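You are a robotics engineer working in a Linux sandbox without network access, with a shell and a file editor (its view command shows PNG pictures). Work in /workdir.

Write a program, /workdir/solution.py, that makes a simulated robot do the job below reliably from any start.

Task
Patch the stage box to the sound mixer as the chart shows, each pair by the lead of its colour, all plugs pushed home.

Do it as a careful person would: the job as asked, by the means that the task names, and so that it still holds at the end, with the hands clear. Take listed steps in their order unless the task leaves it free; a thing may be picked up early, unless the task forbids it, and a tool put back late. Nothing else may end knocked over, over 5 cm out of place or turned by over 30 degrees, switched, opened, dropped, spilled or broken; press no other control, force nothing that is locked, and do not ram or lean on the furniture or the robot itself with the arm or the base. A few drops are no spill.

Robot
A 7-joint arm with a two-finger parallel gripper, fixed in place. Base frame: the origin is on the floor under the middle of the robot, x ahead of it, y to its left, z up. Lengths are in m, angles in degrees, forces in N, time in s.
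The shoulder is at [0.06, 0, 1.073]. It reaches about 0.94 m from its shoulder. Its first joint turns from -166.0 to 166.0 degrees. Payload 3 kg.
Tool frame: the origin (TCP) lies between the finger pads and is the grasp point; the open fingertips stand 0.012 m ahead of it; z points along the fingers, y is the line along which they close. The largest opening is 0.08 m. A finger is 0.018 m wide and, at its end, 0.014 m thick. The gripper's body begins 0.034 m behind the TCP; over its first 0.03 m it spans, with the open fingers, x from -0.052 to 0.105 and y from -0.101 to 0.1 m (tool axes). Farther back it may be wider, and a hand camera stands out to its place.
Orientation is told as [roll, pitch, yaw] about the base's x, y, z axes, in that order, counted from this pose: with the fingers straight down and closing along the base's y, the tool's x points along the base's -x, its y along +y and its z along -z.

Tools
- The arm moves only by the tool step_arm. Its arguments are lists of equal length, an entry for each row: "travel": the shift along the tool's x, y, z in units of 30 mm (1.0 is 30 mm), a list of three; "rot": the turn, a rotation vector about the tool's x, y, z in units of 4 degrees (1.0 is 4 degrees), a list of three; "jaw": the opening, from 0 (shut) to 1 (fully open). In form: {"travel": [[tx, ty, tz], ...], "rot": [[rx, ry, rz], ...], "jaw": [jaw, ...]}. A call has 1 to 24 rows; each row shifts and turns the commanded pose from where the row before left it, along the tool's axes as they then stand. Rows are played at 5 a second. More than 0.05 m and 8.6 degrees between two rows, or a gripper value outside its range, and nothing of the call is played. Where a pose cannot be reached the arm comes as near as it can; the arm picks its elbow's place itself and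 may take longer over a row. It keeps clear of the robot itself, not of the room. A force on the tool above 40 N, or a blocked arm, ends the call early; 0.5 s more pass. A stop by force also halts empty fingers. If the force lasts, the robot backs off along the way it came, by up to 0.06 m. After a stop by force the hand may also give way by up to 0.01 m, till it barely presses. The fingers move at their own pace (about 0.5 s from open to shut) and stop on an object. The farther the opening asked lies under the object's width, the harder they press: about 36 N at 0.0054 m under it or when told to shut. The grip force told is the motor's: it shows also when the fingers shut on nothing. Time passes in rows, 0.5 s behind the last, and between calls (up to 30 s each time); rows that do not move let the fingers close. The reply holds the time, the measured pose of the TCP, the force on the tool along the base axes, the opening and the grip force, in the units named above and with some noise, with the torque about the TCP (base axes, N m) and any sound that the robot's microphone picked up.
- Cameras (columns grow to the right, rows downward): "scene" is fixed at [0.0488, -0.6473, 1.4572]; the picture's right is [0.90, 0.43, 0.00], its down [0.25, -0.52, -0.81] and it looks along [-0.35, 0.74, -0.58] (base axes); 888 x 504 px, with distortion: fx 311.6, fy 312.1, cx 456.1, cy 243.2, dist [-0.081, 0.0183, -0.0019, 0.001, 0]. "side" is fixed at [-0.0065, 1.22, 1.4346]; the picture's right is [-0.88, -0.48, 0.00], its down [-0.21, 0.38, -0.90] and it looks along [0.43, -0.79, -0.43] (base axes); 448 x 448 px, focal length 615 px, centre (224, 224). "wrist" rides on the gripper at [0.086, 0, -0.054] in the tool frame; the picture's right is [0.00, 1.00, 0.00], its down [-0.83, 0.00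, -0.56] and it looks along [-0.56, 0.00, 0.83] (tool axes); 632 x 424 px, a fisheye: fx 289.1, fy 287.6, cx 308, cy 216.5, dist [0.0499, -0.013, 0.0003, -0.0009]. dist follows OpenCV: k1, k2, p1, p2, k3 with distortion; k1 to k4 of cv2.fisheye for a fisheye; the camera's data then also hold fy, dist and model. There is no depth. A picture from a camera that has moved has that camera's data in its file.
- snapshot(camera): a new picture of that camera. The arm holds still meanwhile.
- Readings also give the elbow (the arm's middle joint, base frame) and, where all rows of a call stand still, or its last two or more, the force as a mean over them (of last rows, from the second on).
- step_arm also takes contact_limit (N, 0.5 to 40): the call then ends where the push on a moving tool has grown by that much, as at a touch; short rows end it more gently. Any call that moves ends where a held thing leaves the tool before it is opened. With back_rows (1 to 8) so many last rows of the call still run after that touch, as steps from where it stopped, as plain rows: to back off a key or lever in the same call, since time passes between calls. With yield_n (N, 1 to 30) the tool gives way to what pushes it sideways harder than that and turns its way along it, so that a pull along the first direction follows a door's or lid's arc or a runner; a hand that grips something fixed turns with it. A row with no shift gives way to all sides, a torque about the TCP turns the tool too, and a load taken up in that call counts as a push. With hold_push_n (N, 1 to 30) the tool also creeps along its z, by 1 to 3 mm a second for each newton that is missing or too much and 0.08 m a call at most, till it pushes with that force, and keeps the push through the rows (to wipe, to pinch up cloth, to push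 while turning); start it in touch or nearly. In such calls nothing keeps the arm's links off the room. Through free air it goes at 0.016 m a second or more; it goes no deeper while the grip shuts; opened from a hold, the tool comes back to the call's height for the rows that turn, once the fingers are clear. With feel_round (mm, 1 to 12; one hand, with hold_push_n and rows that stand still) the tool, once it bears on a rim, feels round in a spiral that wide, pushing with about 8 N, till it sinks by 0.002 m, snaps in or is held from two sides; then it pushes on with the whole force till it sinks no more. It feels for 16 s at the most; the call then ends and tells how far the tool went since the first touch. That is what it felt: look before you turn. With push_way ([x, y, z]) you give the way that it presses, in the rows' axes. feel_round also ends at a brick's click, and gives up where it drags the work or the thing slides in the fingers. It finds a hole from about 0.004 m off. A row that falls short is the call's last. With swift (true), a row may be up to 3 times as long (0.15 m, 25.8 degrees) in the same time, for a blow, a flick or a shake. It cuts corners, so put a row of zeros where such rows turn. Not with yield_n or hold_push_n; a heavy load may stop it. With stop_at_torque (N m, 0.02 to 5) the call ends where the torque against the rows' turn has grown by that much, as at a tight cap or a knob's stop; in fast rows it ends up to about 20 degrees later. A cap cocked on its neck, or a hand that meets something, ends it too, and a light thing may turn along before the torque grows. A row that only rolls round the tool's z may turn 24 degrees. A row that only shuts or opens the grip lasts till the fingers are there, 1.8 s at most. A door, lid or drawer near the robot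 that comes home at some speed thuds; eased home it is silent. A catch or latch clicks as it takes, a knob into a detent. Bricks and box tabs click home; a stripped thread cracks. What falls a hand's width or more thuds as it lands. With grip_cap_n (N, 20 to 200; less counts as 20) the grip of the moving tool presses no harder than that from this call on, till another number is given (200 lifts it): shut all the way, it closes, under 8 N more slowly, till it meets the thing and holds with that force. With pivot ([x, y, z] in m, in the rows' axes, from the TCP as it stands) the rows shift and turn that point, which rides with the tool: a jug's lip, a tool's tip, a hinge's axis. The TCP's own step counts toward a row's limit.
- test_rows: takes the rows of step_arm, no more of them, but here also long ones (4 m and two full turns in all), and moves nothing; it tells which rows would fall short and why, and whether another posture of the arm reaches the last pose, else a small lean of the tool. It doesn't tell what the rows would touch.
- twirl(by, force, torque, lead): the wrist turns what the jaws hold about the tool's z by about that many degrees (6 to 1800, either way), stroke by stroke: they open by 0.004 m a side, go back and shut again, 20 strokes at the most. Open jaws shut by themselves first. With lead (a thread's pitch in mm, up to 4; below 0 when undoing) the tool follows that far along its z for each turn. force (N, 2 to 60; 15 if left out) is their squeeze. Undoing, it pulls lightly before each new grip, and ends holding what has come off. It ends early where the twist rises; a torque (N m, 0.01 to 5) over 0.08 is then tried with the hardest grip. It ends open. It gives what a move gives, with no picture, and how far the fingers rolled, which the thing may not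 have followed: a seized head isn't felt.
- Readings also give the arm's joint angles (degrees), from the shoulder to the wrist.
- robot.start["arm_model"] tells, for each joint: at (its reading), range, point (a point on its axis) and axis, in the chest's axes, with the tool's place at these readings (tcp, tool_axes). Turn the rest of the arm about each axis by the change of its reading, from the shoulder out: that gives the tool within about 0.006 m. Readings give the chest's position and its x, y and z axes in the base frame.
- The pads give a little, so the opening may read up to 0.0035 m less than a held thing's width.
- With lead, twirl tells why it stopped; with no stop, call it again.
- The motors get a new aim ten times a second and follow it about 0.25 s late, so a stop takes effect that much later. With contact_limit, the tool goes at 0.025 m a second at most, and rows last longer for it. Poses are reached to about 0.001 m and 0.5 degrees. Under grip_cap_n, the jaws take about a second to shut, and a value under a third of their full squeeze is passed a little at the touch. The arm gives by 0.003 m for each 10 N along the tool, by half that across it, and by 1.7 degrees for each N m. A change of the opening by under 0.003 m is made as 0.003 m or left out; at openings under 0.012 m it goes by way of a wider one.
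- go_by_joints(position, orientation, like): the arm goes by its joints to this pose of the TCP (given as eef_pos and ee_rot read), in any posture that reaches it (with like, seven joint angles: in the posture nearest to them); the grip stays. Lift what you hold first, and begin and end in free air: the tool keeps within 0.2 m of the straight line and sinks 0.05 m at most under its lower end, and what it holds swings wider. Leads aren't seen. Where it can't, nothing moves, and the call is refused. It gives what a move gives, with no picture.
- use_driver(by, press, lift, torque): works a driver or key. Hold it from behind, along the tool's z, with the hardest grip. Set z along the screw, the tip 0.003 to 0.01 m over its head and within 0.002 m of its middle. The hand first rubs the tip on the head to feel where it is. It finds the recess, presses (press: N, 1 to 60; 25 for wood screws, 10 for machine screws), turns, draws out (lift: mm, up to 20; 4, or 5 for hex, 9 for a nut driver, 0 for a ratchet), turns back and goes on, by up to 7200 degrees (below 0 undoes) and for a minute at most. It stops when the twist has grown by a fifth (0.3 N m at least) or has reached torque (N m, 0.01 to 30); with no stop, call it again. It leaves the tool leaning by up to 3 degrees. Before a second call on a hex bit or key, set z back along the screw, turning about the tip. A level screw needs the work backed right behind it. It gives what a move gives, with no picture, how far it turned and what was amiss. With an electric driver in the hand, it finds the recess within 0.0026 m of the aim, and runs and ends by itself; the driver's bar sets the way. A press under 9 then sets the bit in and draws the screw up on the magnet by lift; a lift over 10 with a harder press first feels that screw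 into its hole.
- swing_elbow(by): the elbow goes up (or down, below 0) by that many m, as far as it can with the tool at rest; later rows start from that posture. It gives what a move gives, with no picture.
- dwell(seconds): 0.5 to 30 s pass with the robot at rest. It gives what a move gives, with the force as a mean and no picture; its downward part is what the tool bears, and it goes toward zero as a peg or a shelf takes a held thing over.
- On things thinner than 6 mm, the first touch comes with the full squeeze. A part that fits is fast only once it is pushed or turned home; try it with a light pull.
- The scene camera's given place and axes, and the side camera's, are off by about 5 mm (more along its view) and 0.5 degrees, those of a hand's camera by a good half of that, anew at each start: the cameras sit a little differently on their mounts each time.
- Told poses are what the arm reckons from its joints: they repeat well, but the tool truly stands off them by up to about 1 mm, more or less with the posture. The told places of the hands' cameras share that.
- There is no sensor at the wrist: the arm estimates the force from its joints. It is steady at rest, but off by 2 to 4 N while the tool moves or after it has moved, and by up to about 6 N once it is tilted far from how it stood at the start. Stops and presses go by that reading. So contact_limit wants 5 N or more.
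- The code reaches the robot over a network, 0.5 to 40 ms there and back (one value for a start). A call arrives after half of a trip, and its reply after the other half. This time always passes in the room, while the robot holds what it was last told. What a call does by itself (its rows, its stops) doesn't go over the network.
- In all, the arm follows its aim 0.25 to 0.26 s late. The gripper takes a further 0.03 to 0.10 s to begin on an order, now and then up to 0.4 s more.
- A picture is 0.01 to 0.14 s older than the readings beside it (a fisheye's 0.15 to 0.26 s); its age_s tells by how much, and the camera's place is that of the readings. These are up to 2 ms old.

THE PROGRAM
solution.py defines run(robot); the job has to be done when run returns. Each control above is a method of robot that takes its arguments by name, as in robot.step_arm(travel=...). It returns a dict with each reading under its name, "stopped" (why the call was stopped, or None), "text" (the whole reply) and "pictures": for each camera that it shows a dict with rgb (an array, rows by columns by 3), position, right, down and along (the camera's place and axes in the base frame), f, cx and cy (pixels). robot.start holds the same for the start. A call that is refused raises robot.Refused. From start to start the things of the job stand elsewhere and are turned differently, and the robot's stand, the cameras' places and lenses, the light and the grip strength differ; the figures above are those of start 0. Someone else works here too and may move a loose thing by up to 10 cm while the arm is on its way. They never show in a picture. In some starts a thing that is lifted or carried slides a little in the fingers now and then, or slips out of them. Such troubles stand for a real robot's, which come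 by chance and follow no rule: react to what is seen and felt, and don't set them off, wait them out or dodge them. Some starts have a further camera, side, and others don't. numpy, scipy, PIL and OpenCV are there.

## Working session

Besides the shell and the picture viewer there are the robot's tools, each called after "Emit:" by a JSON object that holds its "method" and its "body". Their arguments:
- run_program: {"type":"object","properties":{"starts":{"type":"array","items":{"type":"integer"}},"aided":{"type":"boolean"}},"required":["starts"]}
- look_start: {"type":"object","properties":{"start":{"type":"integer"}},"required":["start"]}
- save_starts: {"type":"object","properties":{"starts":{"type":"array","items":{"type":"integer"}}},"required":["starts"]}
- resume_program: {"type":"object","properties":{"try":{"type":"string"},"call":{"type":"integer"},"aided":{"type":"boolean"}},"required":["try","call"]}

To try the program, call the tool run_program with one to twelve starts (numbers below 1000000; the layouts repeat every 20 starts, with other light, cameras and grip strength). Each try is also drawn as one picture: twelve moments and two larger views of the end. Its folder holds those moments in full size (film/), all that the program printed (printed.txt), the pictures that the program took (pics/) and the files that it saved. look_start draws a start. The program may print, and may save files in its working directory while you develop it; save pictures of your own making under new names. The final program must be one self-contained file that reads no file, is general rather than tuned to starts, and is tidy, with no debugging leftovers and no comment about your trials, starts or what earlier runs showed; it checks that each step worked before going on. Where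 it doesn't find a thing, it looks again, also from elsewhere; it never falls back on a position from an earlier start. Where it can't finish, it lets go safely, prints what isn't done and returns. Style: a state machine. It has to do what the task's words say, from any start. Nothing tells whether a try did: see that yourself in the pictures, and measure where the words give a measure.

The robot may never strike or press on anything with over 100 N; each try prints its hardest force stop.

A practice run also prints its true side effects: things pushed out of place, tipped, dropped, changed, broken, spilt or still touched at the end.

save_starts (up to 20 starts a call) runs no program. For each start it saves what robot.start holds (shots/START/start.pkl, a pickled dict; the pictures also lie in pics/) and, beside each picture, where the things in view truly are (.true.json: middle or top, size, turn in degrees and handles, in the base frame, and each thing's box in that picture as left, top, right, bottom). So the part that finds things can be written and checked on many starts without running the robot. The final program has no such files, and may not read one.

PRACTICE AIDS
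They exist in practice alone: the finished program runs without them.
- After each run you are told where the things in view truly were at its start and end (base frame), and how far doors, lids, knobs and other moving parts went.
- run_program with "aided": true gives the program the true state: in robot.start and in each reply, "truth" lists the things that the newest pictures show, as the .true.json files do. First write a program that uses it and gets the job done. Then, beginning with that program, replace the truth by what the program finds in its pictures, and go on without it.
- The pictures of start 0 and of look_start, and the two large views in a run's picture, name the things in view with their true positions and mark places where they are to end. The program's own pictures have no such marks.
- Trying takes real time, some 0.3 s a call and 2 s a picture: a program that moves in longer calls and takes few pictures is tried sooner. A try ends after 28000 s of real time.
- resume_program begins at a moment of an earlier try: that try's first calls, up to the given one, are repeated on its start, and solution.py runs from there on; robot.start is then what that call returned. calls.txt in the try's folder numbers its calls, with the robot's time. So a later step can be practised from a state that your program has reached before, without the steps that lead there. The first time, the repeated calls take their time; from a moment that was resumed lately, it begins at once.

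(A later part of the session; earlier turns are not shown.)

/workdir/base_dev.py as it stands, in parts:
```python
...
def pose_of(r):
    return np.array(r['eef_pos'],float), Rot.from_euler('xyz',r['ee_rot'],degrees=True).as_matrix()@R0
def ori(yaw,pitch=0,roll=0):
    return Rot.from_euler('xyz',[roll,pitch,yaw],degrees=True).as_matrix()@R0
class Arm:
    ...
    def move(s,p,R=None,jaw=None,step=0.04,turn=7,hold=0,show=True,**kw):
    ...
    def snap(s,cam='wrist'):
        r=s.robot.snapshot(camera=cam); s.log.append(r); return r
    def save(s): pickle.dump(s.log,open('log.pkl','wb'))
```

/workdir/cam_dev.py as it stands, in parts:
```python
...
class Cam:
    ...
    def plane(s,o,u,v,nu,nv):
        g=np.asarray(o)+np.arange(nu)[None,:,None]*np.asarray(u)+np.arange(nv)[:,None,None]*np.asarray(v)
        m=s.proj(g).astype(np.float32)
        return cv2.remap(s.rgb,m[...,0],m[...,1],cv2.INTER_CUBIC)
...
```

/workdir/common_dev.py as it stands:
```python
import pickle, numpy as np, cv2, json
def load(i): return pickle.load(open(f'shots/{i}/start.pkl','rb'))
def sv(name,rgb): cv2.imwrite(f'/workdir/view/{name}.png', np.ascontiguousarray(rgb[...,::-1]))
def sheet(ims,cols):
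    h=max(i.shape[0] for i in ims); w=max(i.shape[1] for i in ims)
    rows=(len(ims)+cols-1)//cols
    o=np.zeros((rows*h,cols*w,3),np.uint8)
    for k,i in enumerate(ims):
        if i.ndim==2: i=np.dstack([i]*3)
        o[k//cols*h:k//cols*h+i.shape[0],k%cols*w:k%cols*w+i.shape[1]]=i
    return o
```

View /workdir/view/a.png

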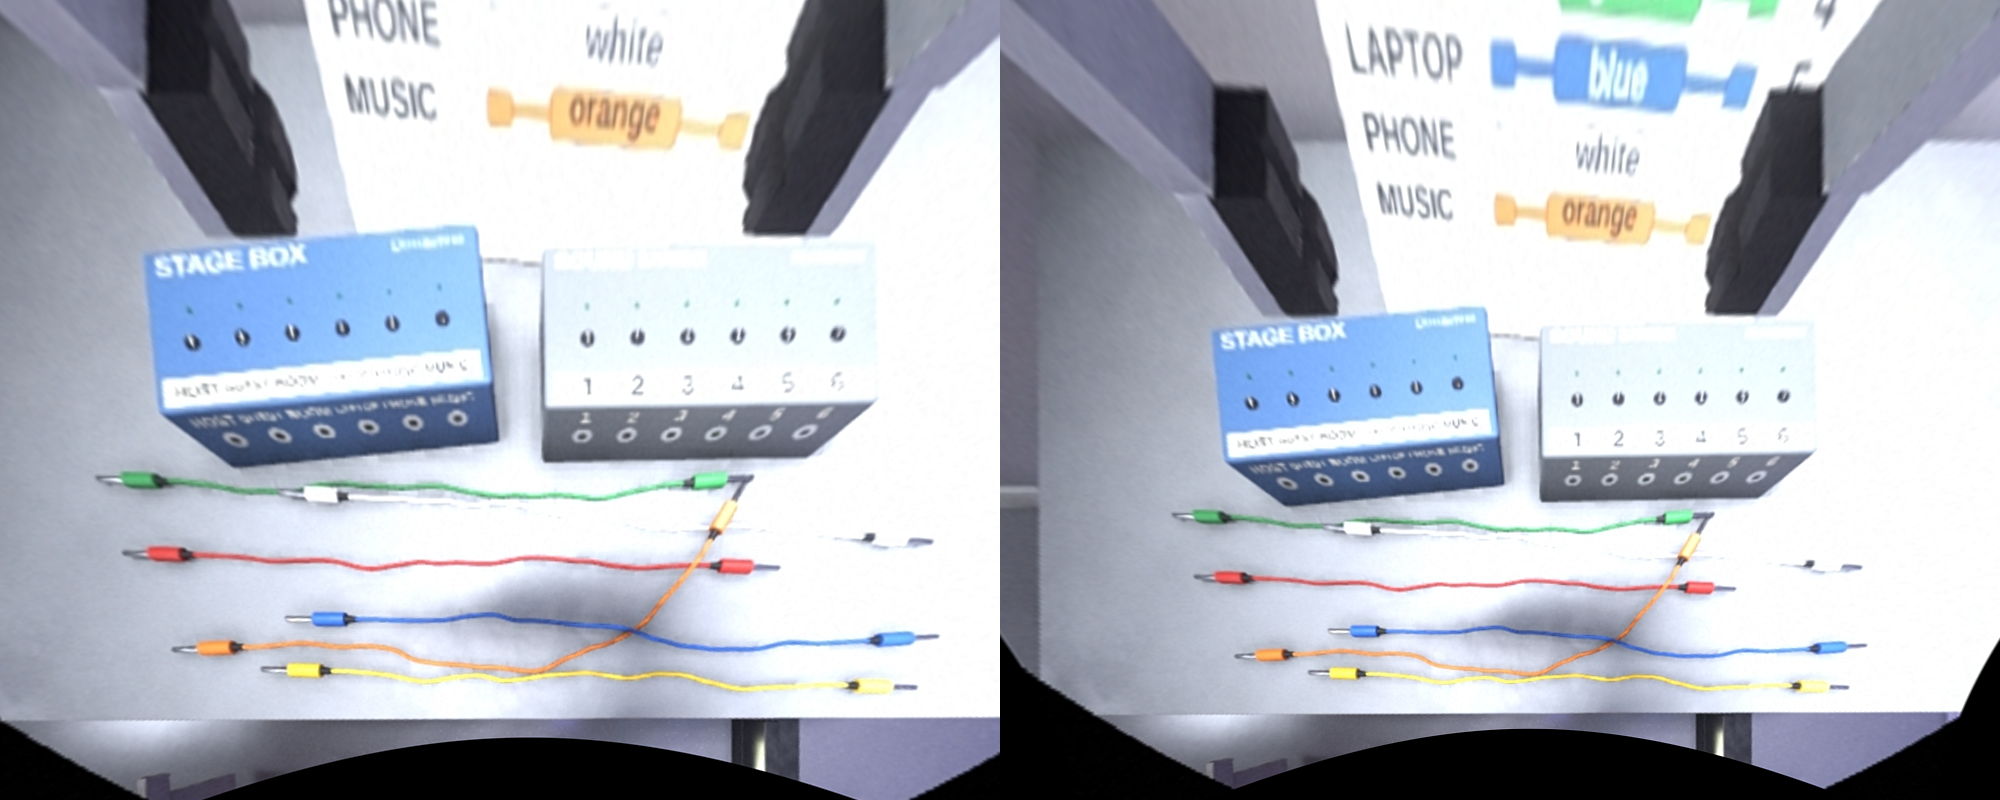

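View /workdir/view/b.png

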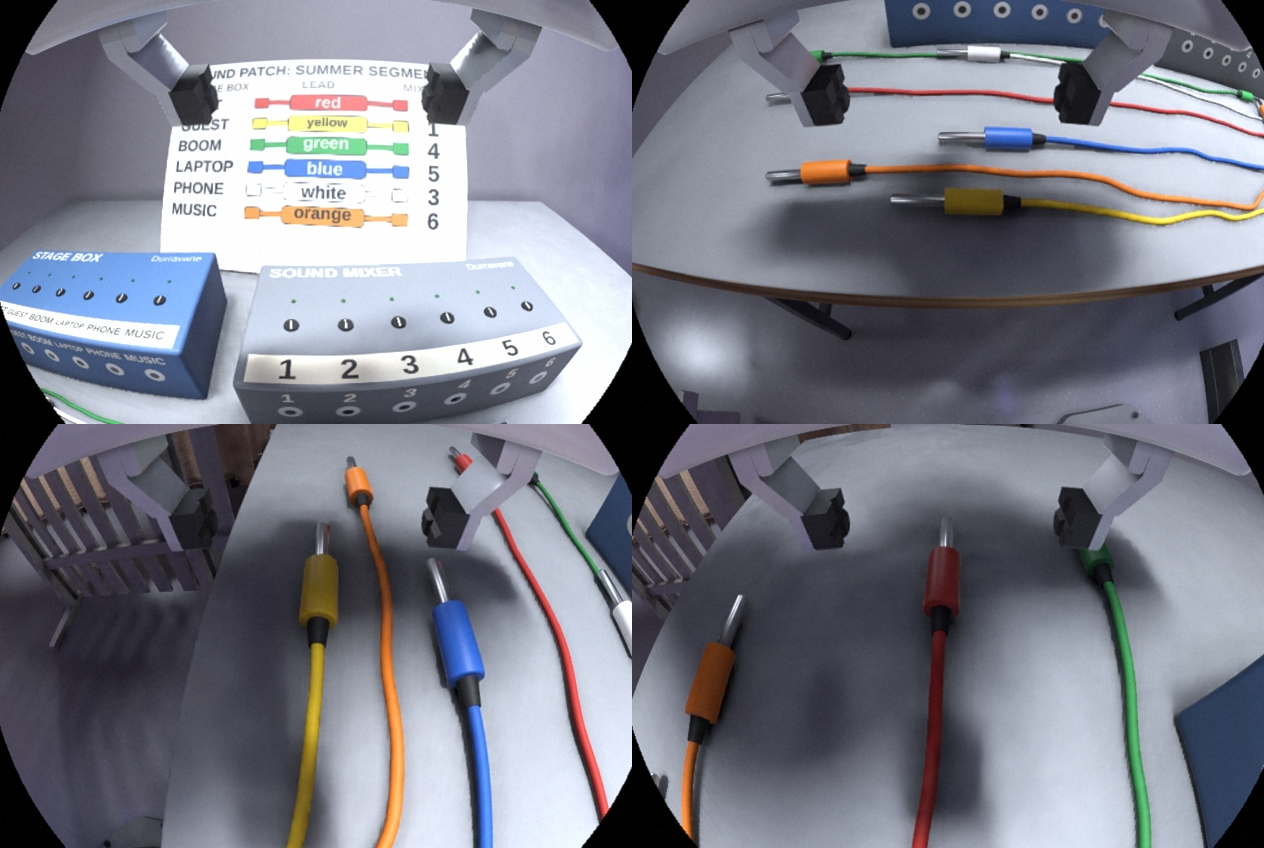

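```bash
cd /workdir; cat > t1.py <<'E'
from common_dev import *
from cam_dev import *
np.set_printoptions(precision=4,suppress=True,linewidth=200)
L=pickle.load(open('runs/002_start0/log.pkl','rb'))
print(L[0].keys())
C=[Cam(s['pictures']['wrist']) for s in L[:13]]
ims=[]
for k,p in ((10,[.43,.40]),(11,[.43,.40]),(12,[.546,.536])):
    c=C[k]
    ims.append(c.plane([p[0]+.06,p[1]+.06,0.747],[0,-.0002,0],[-.0002,0,0],600,600))
u=np.array([0.6555-0.6398,0.2345-0.3944,0]);u/=np.linalg.norm(u)
o=np.array([0.6429,0.354,0.7828])
for k in (2,4,5):
    ims.append(C[k].plane(o-u*.15+[0,0,.05],u*.0005,[0,0,-.0005],600,220))
sv('b',sheet(ims,3))
sv('c',cv2.resize(L[13]['pictures']['side']['rgb'],None,fx=2,fy=2,interpolation=cv2.INTER_CUBIC))
E
python3 t1.py
```

```text
dict_keys(['stopped', 'text', 'taken', 'truth', 'pictures'])
```

View /workdir/view/b.png

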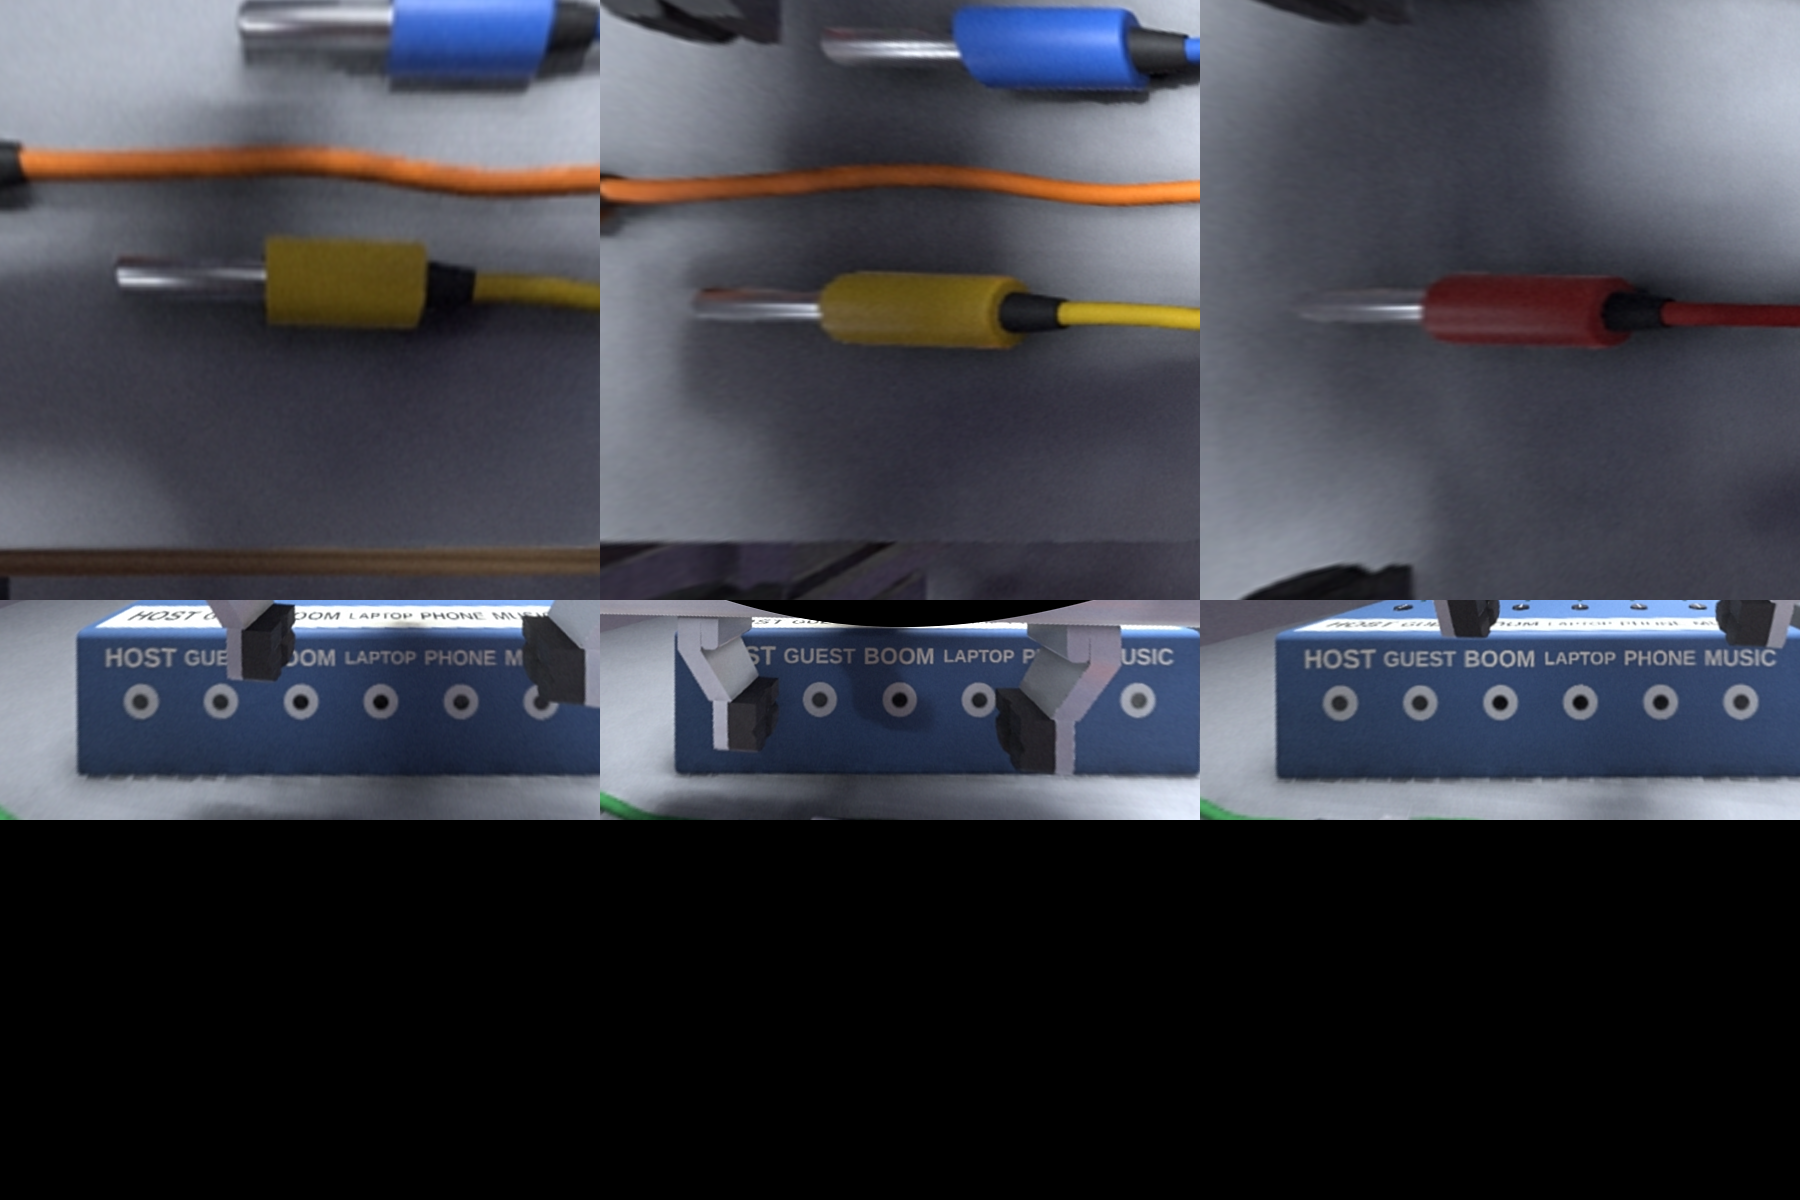

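View /workdir/view/c.png

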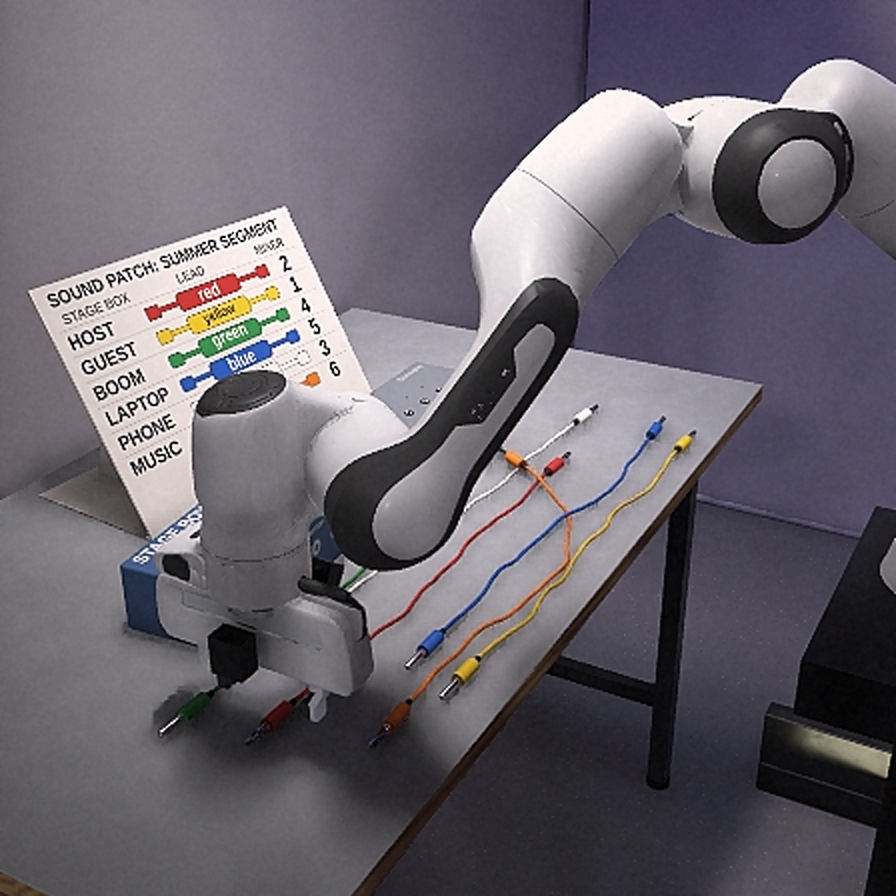

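```bash
cd /workdir; cat base_dev.py > solution.py; cat >> solution.py <<'E'
def plug(r,name,near):
    return min([t for t in r['truth'] if t['name']==name],key=lambda t:np.linalg.norm(np.array(t['centre'][:2])-near[:2]))
def run(robot):
    a=Arm(robot)
    # touch table
    a.move([0.42,0.55,0.80],ori(90),jaw=0.3)
    a.move([0.42,0.55,0.765],hold=2)
    r=a.move([0.42,0.55,0.74],step=0.002,contact_limit=5); print(r['text'])
    a.move([0.42,0.55,0.80],ori(90))
    g=np.array([0.4295,0.39,0.755])
    a.move(g+[0,0,.04],ori(90,-5),jaw=0.35,hold=1); a.snap()
    a.move(g,step=0.02,hold=1); a.snap()
    a.move(g,jaw=0,hold=2); a.snap()
    a.move(g+[0,0,.06],step=0.02,hold=2); r=a.snap(); print(plug(r,'yellow plug',g))
    s=np.array([0.6398,0.3944,0.781]); yaw=5.6; n=np.array([np.cos(np.radians(yaw)),np.sin(np.radians(yaw)),0]); up=np.array([0,0,.008])
    a.move(s-n*0.075+up+[0,0,.02],ori(yaw,-5),step=0.02,hold=2); r=a.snap(); print(plug(r,'yellow plug',s))
    a.move(s-n*0.052+up,step=0.01,hold=2); r=a.snap(); print(plug(r,'yellow plug',s)); a.snap('side')
    r=a.move(s-n*0.025+up,step=0.002,contact_limit=6); print(r['text']); r=a.snap(); print(plug(r,'yellow plug',s))
    w=(a.R.T@n).tolist()
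    r=robot.step_arm(travel=[[0,0,0]]*10,rot=[[0,0,0]]*10,jaw=[0]*10,hold_push_n=25,feel_round=5,push_way=w); print(r['text'])
    r=a.snap(); print(plug(r,'yellow plug',s)); a.snap('side')
    r=robot.dwell(seconds=0.5); print(r['text'])
    a.p,a.R=pose_of(r)
    a.move(a.p,jaw=0.35,hold=2); r=a.snap(); print(plug(r,'yellow plug',s))
    a.move(a.p+[0,0,.05],step=0.02,hold=2); r=a.snap(); print(plug(r,'yellow plug',s)); a.snap('side')
    a.save()
E
sed -i 's/r=s.robot.snapshot(camera=cam); s.log.append(r); return r/r=s.robot.snapshot(camera=cam); r["last"]=s.last; s.log.append(r); return r/' solution.py base_dev.py
```

```text
(no output)
```

Emit:
{"method": "run_program", "body": {"starts": [0], "aided": true}}

```text
start 0: the program ran to its end; ended at 30 s after 28 calls; force stops 0; side effects: none; picture: runs/003_start0/film.png
truly, at the start (base frame, m): red lead middle [0.538, 0.246, 0.743]; red plug middle [0.546, 0.536, 0.747], turned 178.0 degrees; red plug middle [0.531, -0.044, 0.747], turned -2.0 degrees; yellow lead middle [0.421, 0.11, 0.743]; yellow plug middle [0.43, 0.4, 0.747], turned 176.0 degrees; yellow plug middle [0.412, -0.18, 0.747], turned 2.0 degrees; green lead middle [0.611, 0.271, 0.743]; green plug middle [0.619, 0.561, 0.747], turned 177.0 degrees; green plug middle [0.617, -0.018, 0.747], turned 5.0 degrees; blue lead middle [0.468, 0.087, 0.744]; blue plug middle [0.481, 0.376, 0.747], turned 0.0 degrees; blue plug middle [0.459, -0.202, 0.747], turned -177.0 degrees; white lead middle [0.583, 0.093, 0.743]; white plug middle [0.604, 0.382, 0.747], turned -3.0 degrees; white plug middle [0.558, -0.196, 0.747], turned 175.0 degrees; orange lead middle [0.461, 0.205, 0.744]
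truly, at the end (base frame, m): red lead middle [0.538, 0.246, 0.743]; red plug middle [0.546, 0.536, 0.747], turned 178.0 degrees; red plug middle [0.531, -0.044, 0.747], turned -2.0 degrees; yellow lead middle [0.47, 0.192, 0.751]; yellow plug middle [0.634, 0.392, 0.78], turned 96.0 degrees; yellow plug middle [0.412, -0.086, 0.747], turned 177.0 degrees; green lead middle [0.611, 0.271, 0.743]; green plug middle [0.619, 0.561, 0.747], turned 177.0 degrees; green plug middle [0.617, -0.018, 0.747], turned 5.0 degrees; blue lead middle [0.468, 0.087, 0.744]; blue plug middle [0.481, 0.376, 0.747], turned 0.0 degrees; blue plug middle [0.459, -0.202, 0.747], turned -177.0 degrees; white lead middle [0.583, 0.093, 0.743]; white plug middle [0.604, 0.382, 0.747], turned -3.0 degrees; white plug middle [0.558, -0.196, 0.747], turned 175.0 degrees; orange lead middle [0.458, 0.204, 0.744]
1.5, -6.1, 1.0] op 0.0124 35.6 stopped in row 8: the force on the tool changed by as much as was asked; the commanded pose now lies on the row's line, as far along as the tool got []
t: 20.8
eef_pos: [0.5986, 0.3889, 0.7898]
ee_rot: [-0.2, -5.1, 5.5]
wrist_force: [1.5, -6.1, 1.0]
torque: [0.45, 0.12, -0.14]
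opening: 0.0124
grip_force: 35.6
joint angles: [48.4, 42.5, -12.7, 102.8, 10.7, 31.6, 24.9]
elbow: [0.2548, 0.192, 1.2507]
joints allow a turn about the tool's z of: [120.0, -270.0]
chest position: [0.0001, -0.0, 1.073]
chest axes: [[1.0, 0.0, 0.0], [0.0, 1.0, 0.0001], [0.0, -0.0001, 1.0]]
stopped in row 8: the force on the tool changed by as much as was asked; the commanded pose now lies on the row's line, as far along as the tool got
{'name': 'yellow plug', 'centre': [0.608, 0.39, 0.78], 'size': [0.014, 0.014, 0.07], 'yaw': 80.0, 'tilt': 90, 'foot_top_z': [0.772, 0.787]}
t: 26.1
eef_pos: [0.6266, 0.3912, 0.79]
ee_rot: [-0.7, -0.7, 6.1]
wrist_force: [1.0, -1.8, 2.2]
mean force: [-7.3, -5.06, 2.72]
torque: [0.06, 0.09, -0.15]
opening: 0.0126
grip_force: 36.1
joint angles: [44.6, 46.9, -11.2, 92.6, 11.0, 41.3, 22.5]
elbow: [0.2749, 0.19, 1.2301]
joints allow a turn about the tool's z of: [110.0, -260.0]
the tool went since the first touch: [0.0202, 0.0014, 0.0007]
chest position: [0.0001, 0.0001, 1.073]
chest axes: [[1.0, 0.0, 0.0], [0.0, 1.0, 0.0], [0.0, 0.0, 1.0]]
heard: snap
stopped in row 10: it sank and bears again, or is held from two sides; the commanded pose is now the measured one
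{'name': 'yellow plug', 'centre': [0.634, 0.392, 0.78], 'size': [0.014, 0.014, 0.07], 'yaw': 97.0, 'tilt': 90, 'foot_top_z': [0.772, 0.788]}
t: 27.1
eef_pos: [0.6266, 0.3912, 0.79]
ee_rot: [-0.7, -0.7, 6.1]
wrist_force: [1.3, -1.1, 2.2]
mean force: [1.12, -1.28, 2.26]
torque: [0.09, 0.08, -0.15]
opening: 0.0126
grip_force: 35.6
joint angles: [44.6, 46.9, -11.3, 92.6, 11.0, 41.3, 22.6]
elbow: [0.2749, 0.19, 1.2301]
chest position: [0.0001, 0.0001, 1.073]
chest axes: [[1.0, 0.0, 0.0], [0.0, 1.0, 0.0], [0.0, 0.0, 1.0]]
move t 28.2 err mm [0. 0. 0.] deg [0. 0. 0.] F [1.5, -0.9, 2.3] op 0.0276 0.0 None []
{'name': 'yellow plug', 'centre': [0.634, 0.392, 0.78], 'size': [0.014, 0.014, 0.07], 'yaw': 96.0, 'tilt': 90, 'foot_top_z': [0.772, 0.788]}
move t 29.7 err mm [ 0.6  0.2 -0.4] deg [0. 0. 0.] F [1.7, -0.1, -0.4] op 0.0276 0.0 None []
{'name': 'yellow plug', 'centre': [0.634, 0.392, 0.78], 'size': [0.014, 0.014, 0.07], 'yaw': 96.0, 'tilt': 90, 'foot_top_z': [0.772, 0.788]}
```

```bash
cd /workdir; grep -v "^chest\|^elbow\|^joint" runs/003_start0/printed.txt | head -32; python3 -c "
from common_dev import *
L=pickle.load(open('runs/003_start0/log.pkl','rb'))
sv('a',sheet([s['pictures']['wrist']['rgb'][::-1,::-1] for s in L if 'wrist' in s['pictures']][1:],3))
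sv('b',sheet([cv2.resize(s['pictures']['side']['rgb'][150:400,50:350],None,fx=2.2,fy=2.2,interpolation=cv2.INTER_CUBIC) for s in L if 'side' in s['pictures']],3))
"
```

```text
move t 3.1 err mm [0.  0.6 0.2] deg [0.1 0.  0.1] F [1.5, -2.2, 1.1] op 0.0238 0.1 None []
move t 4.2 err mm [0.5 0.4 0. ] deg [ 0.2 -0.1 -0.1] F [2.3, 1.7, 1.3] op 0.0238 0.1 None []
move t 6.7 err mm [ 0.2  0.7 12.7] deg [ 0.2 -0.1 -0.1] F [4.7, 0.8, 1.8] op 0.0238 0.1 stopped in row 10: the force on the tool changed by as much as was asked; the commanded pose now lies on the row's line, as far along as the tool got []
t: 6.7
eef_pos: [0.4202, 0.5507, 0.7527]
ee_rot: [-0.1, -0.2, 89.9]
wrist_force: [4.7, 0.8, 1.8]
torque: [-0.12, 0.29, -0.04]
opening: 0.0238
grip_force: 0.1
stopped in row 10: the force on the tool changed by as much as was asked; the commanded pose now lies on the row's line, as far along as the tool got
move t 7.6 err mm [-0.3 -0.5 -0.5] deg [-0.3  0.1 -0.1] F [2.6, -1.5, 0.5] op 0.0238 0.1 None []
move t 9.4 err mm [ 0.5 -0.4  0.4] deg [ 0.    0.1  -0.09] F [3.6, 0.4, 2.0] op 0.0278 0.0 None []
move t 10.7 err mm [ 0.3 -0.3  2.3] deg [-0.1  -0.1  -0.01] F [0.7, 0.1, 6.0] op 0.0276 0.0 None []
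move t 12.1 err mm [1.7 0.1 1.7] deg [-0.   -0.5  -0.04] F [2.9, 0.0, 6.4] op 0.0125 36.1 None []
move t 13.6 err mm [-0.4 -0.3  0.3] deg [-0.2  0.  -0. ] F [2.7, -1.4, 0.4] op 0.0124 35.8 None []
{'name': 'yellow plug', 'centre': [0.429, 0.399, 0.805], 'size': [0.014, 0.014, 0.07], 'yaw': -172.0, 'tilt': 90, 'foot_top_z': [0.798, 0.813]}
move t 17.1 err mm [-0.1 -0.1  0.7] deg [-0.08 -0.21  0.09] F [2.2, 0.6, -0.1] op 0.0124 36.4 None []
{'name': 'yellow plug', 'centre': [0.575, 0.388, 0.8], 'size': [0.014, 0.014, 0.07], 'yaw': 88.0, 'tilt': 90, 'foot_top_z': [0.792, 0.807]}
move t 18.8 err mm [ 0.2 -0.6  0.7] deg [ 0.02 -0.2   0.2 ] F [2.8, -0.7, 1.6] op 0.0124 35.8 None []
{'name': 'yellow plug', 'centre': [0.598, 0.39, 0.78], 'size': [0.014, 0.014, 0.07], 'yaw': 88.0, 'tilt': 90, 'foot_top_z': [0.772, 0.787]}
move t 20.8 err mm [-16.3  -3.1   0.8] deg [-0.19 -0.12 -0.12] F [1.5, -6.1, 1.0] op 0.0124 35.6 stopped in row 8: the force on the tool changed by as much as was asked; the commanded pose now lies on the row's line, as far along as the tool got []
t: 20.8
eef_pos: [0.5986, 0.3889, 0.7898]
ee_rot: [-0.2, -5.1, 5.5]
wrist_force: [1.5, -6.1, 1.0]
torque: [0.45, 0.12, -0.14]
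opening: 0.0124
grip_force: 35.6
stopped in row 8: the force on the tool changed by as much as was asked; the commanded pose now lies on the row's line, as far along as the tool got
{'name': 'yellow plug', 'centre': [0.608, 0.39, 0.78], 'size': [0.014, 0.014, 0.07], 'yaw': 80.0, 'tilt': 90, 'foot_top_z': [0.772, 0.787]}
t: 26.1
```

View /workdir/view/a.png

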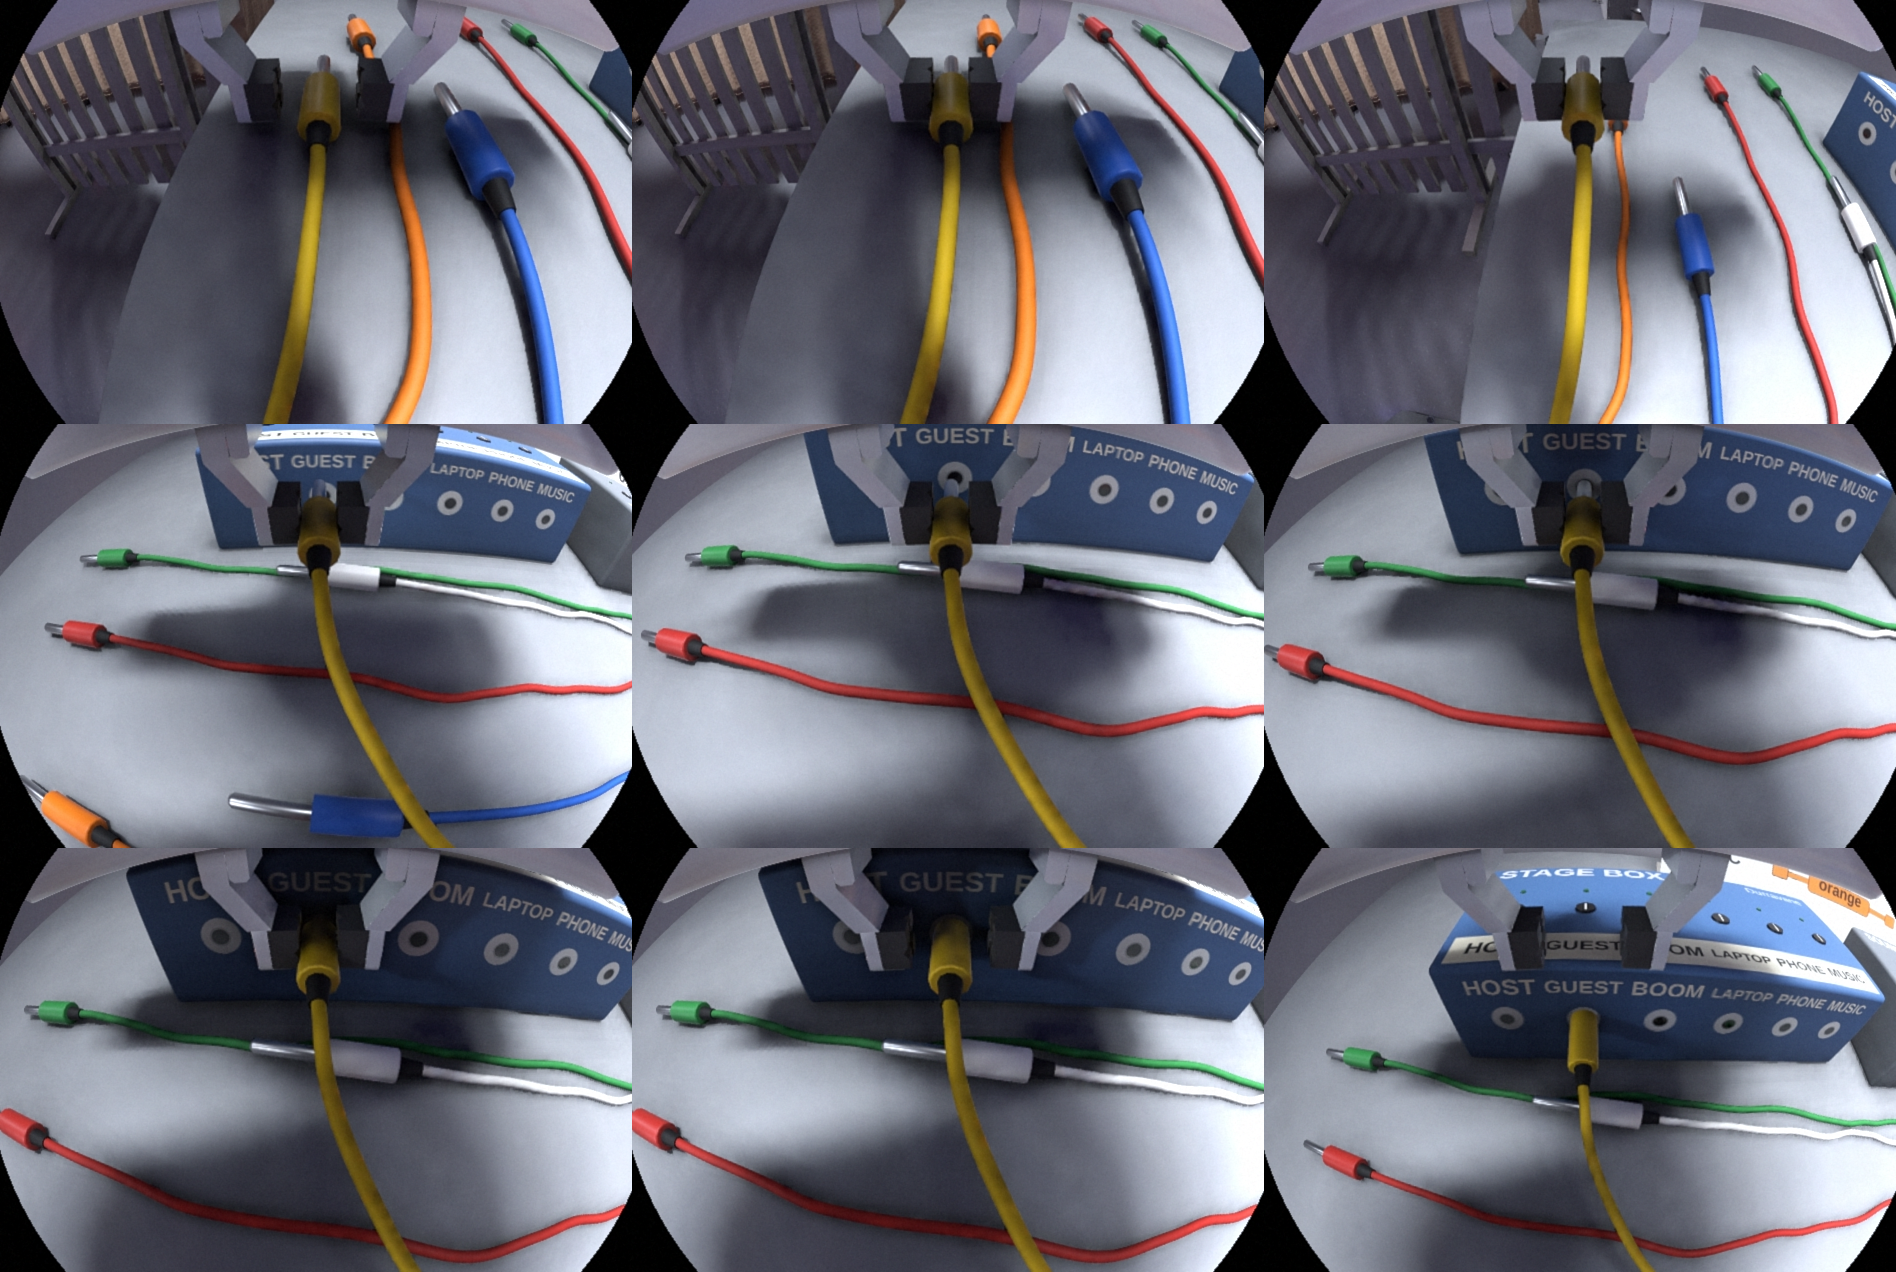

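View /workdir/view/b.png

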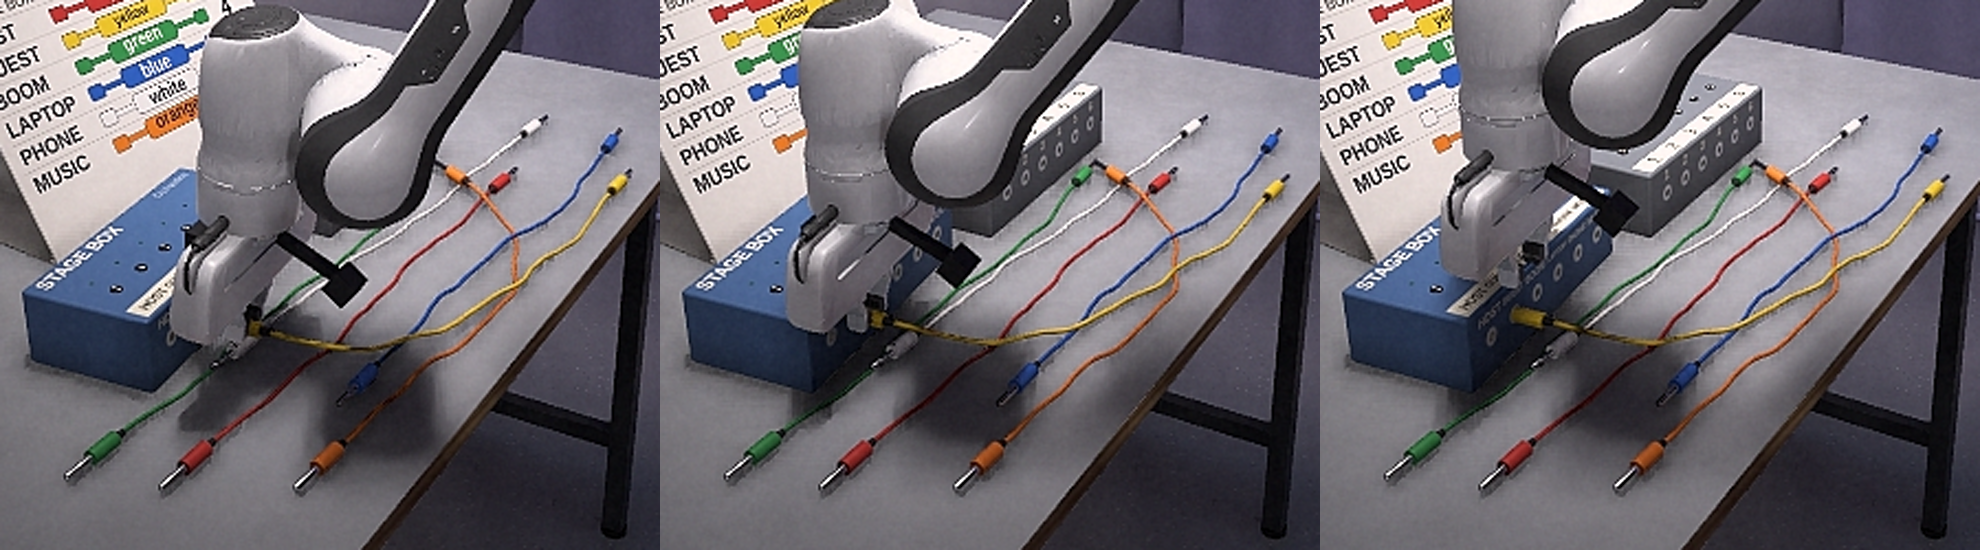

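```bash
cd /workdir; python3 -c "
from common_dev import *
L=pickle.load(open('runs/003_start0/log.pkl','rb'))
W=[s['pictures']['wrist']['rgb'][::-1,::-1] for s in L if 'wrist' in s['pictures']]
g=lambda i: (255*(i/255.)**0.55).astype(np.uint8)
S=load(9)['pictures']['wrist']['rgb'][::-1,::-1]
sv('a',sheet([cv2.resize(g(i),None,fx=4,fy=4,interpolation=cv2.INTER_CUBIC) for i in (W[1][10:170,220:420],W[5][10:170,220:420],S[10:170,100:300],S[10:170,360:560])],2))
"
cat base_dev.py > solution.py; cat >> solution.py <<'E'
def run(robot):
    a=Arm(robot)
    r=a.snap()
    pl=[t for t in r['truth'] if 'plug' in t['name']]
    r=a.snap('scene'); pl+=[t for t in r['truth'] if 'plug' in t['name']]
    P=np.array([t['centre'] for t in pl]); c=P.mean(0)
    u=np.linalg.svd(P[:,:2]-c[:2])[2][0]; yaw=np.degrees(np.arctan2(u[1],u[0]))%180-90
    yaw=45*round(yaw/45)
    n=np.array([np.cos(np.radians(yaw)),np.sin(np.radians(yaw)),0]); l=np.array([-n[1],n[0],0])
    print(yaw,c)
    c[2]=0.74
    for f,s,h,pit,dy in [(-.02,0,.32,0,0),(0,0,.2,-35,0),(0,.15,.12,-15,0),(0,-.15,.12,-15,0),(.02,.22,.2,10,0),(.02,0,.2,10,0),(.02,-.22,.2,10,0)]:
        a.move(c+f*n+s*l+[0,0,h],ori(yaw+dy,pit),hold=1); a.snap()
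    a.save()
E
```

```text
(no output)
```

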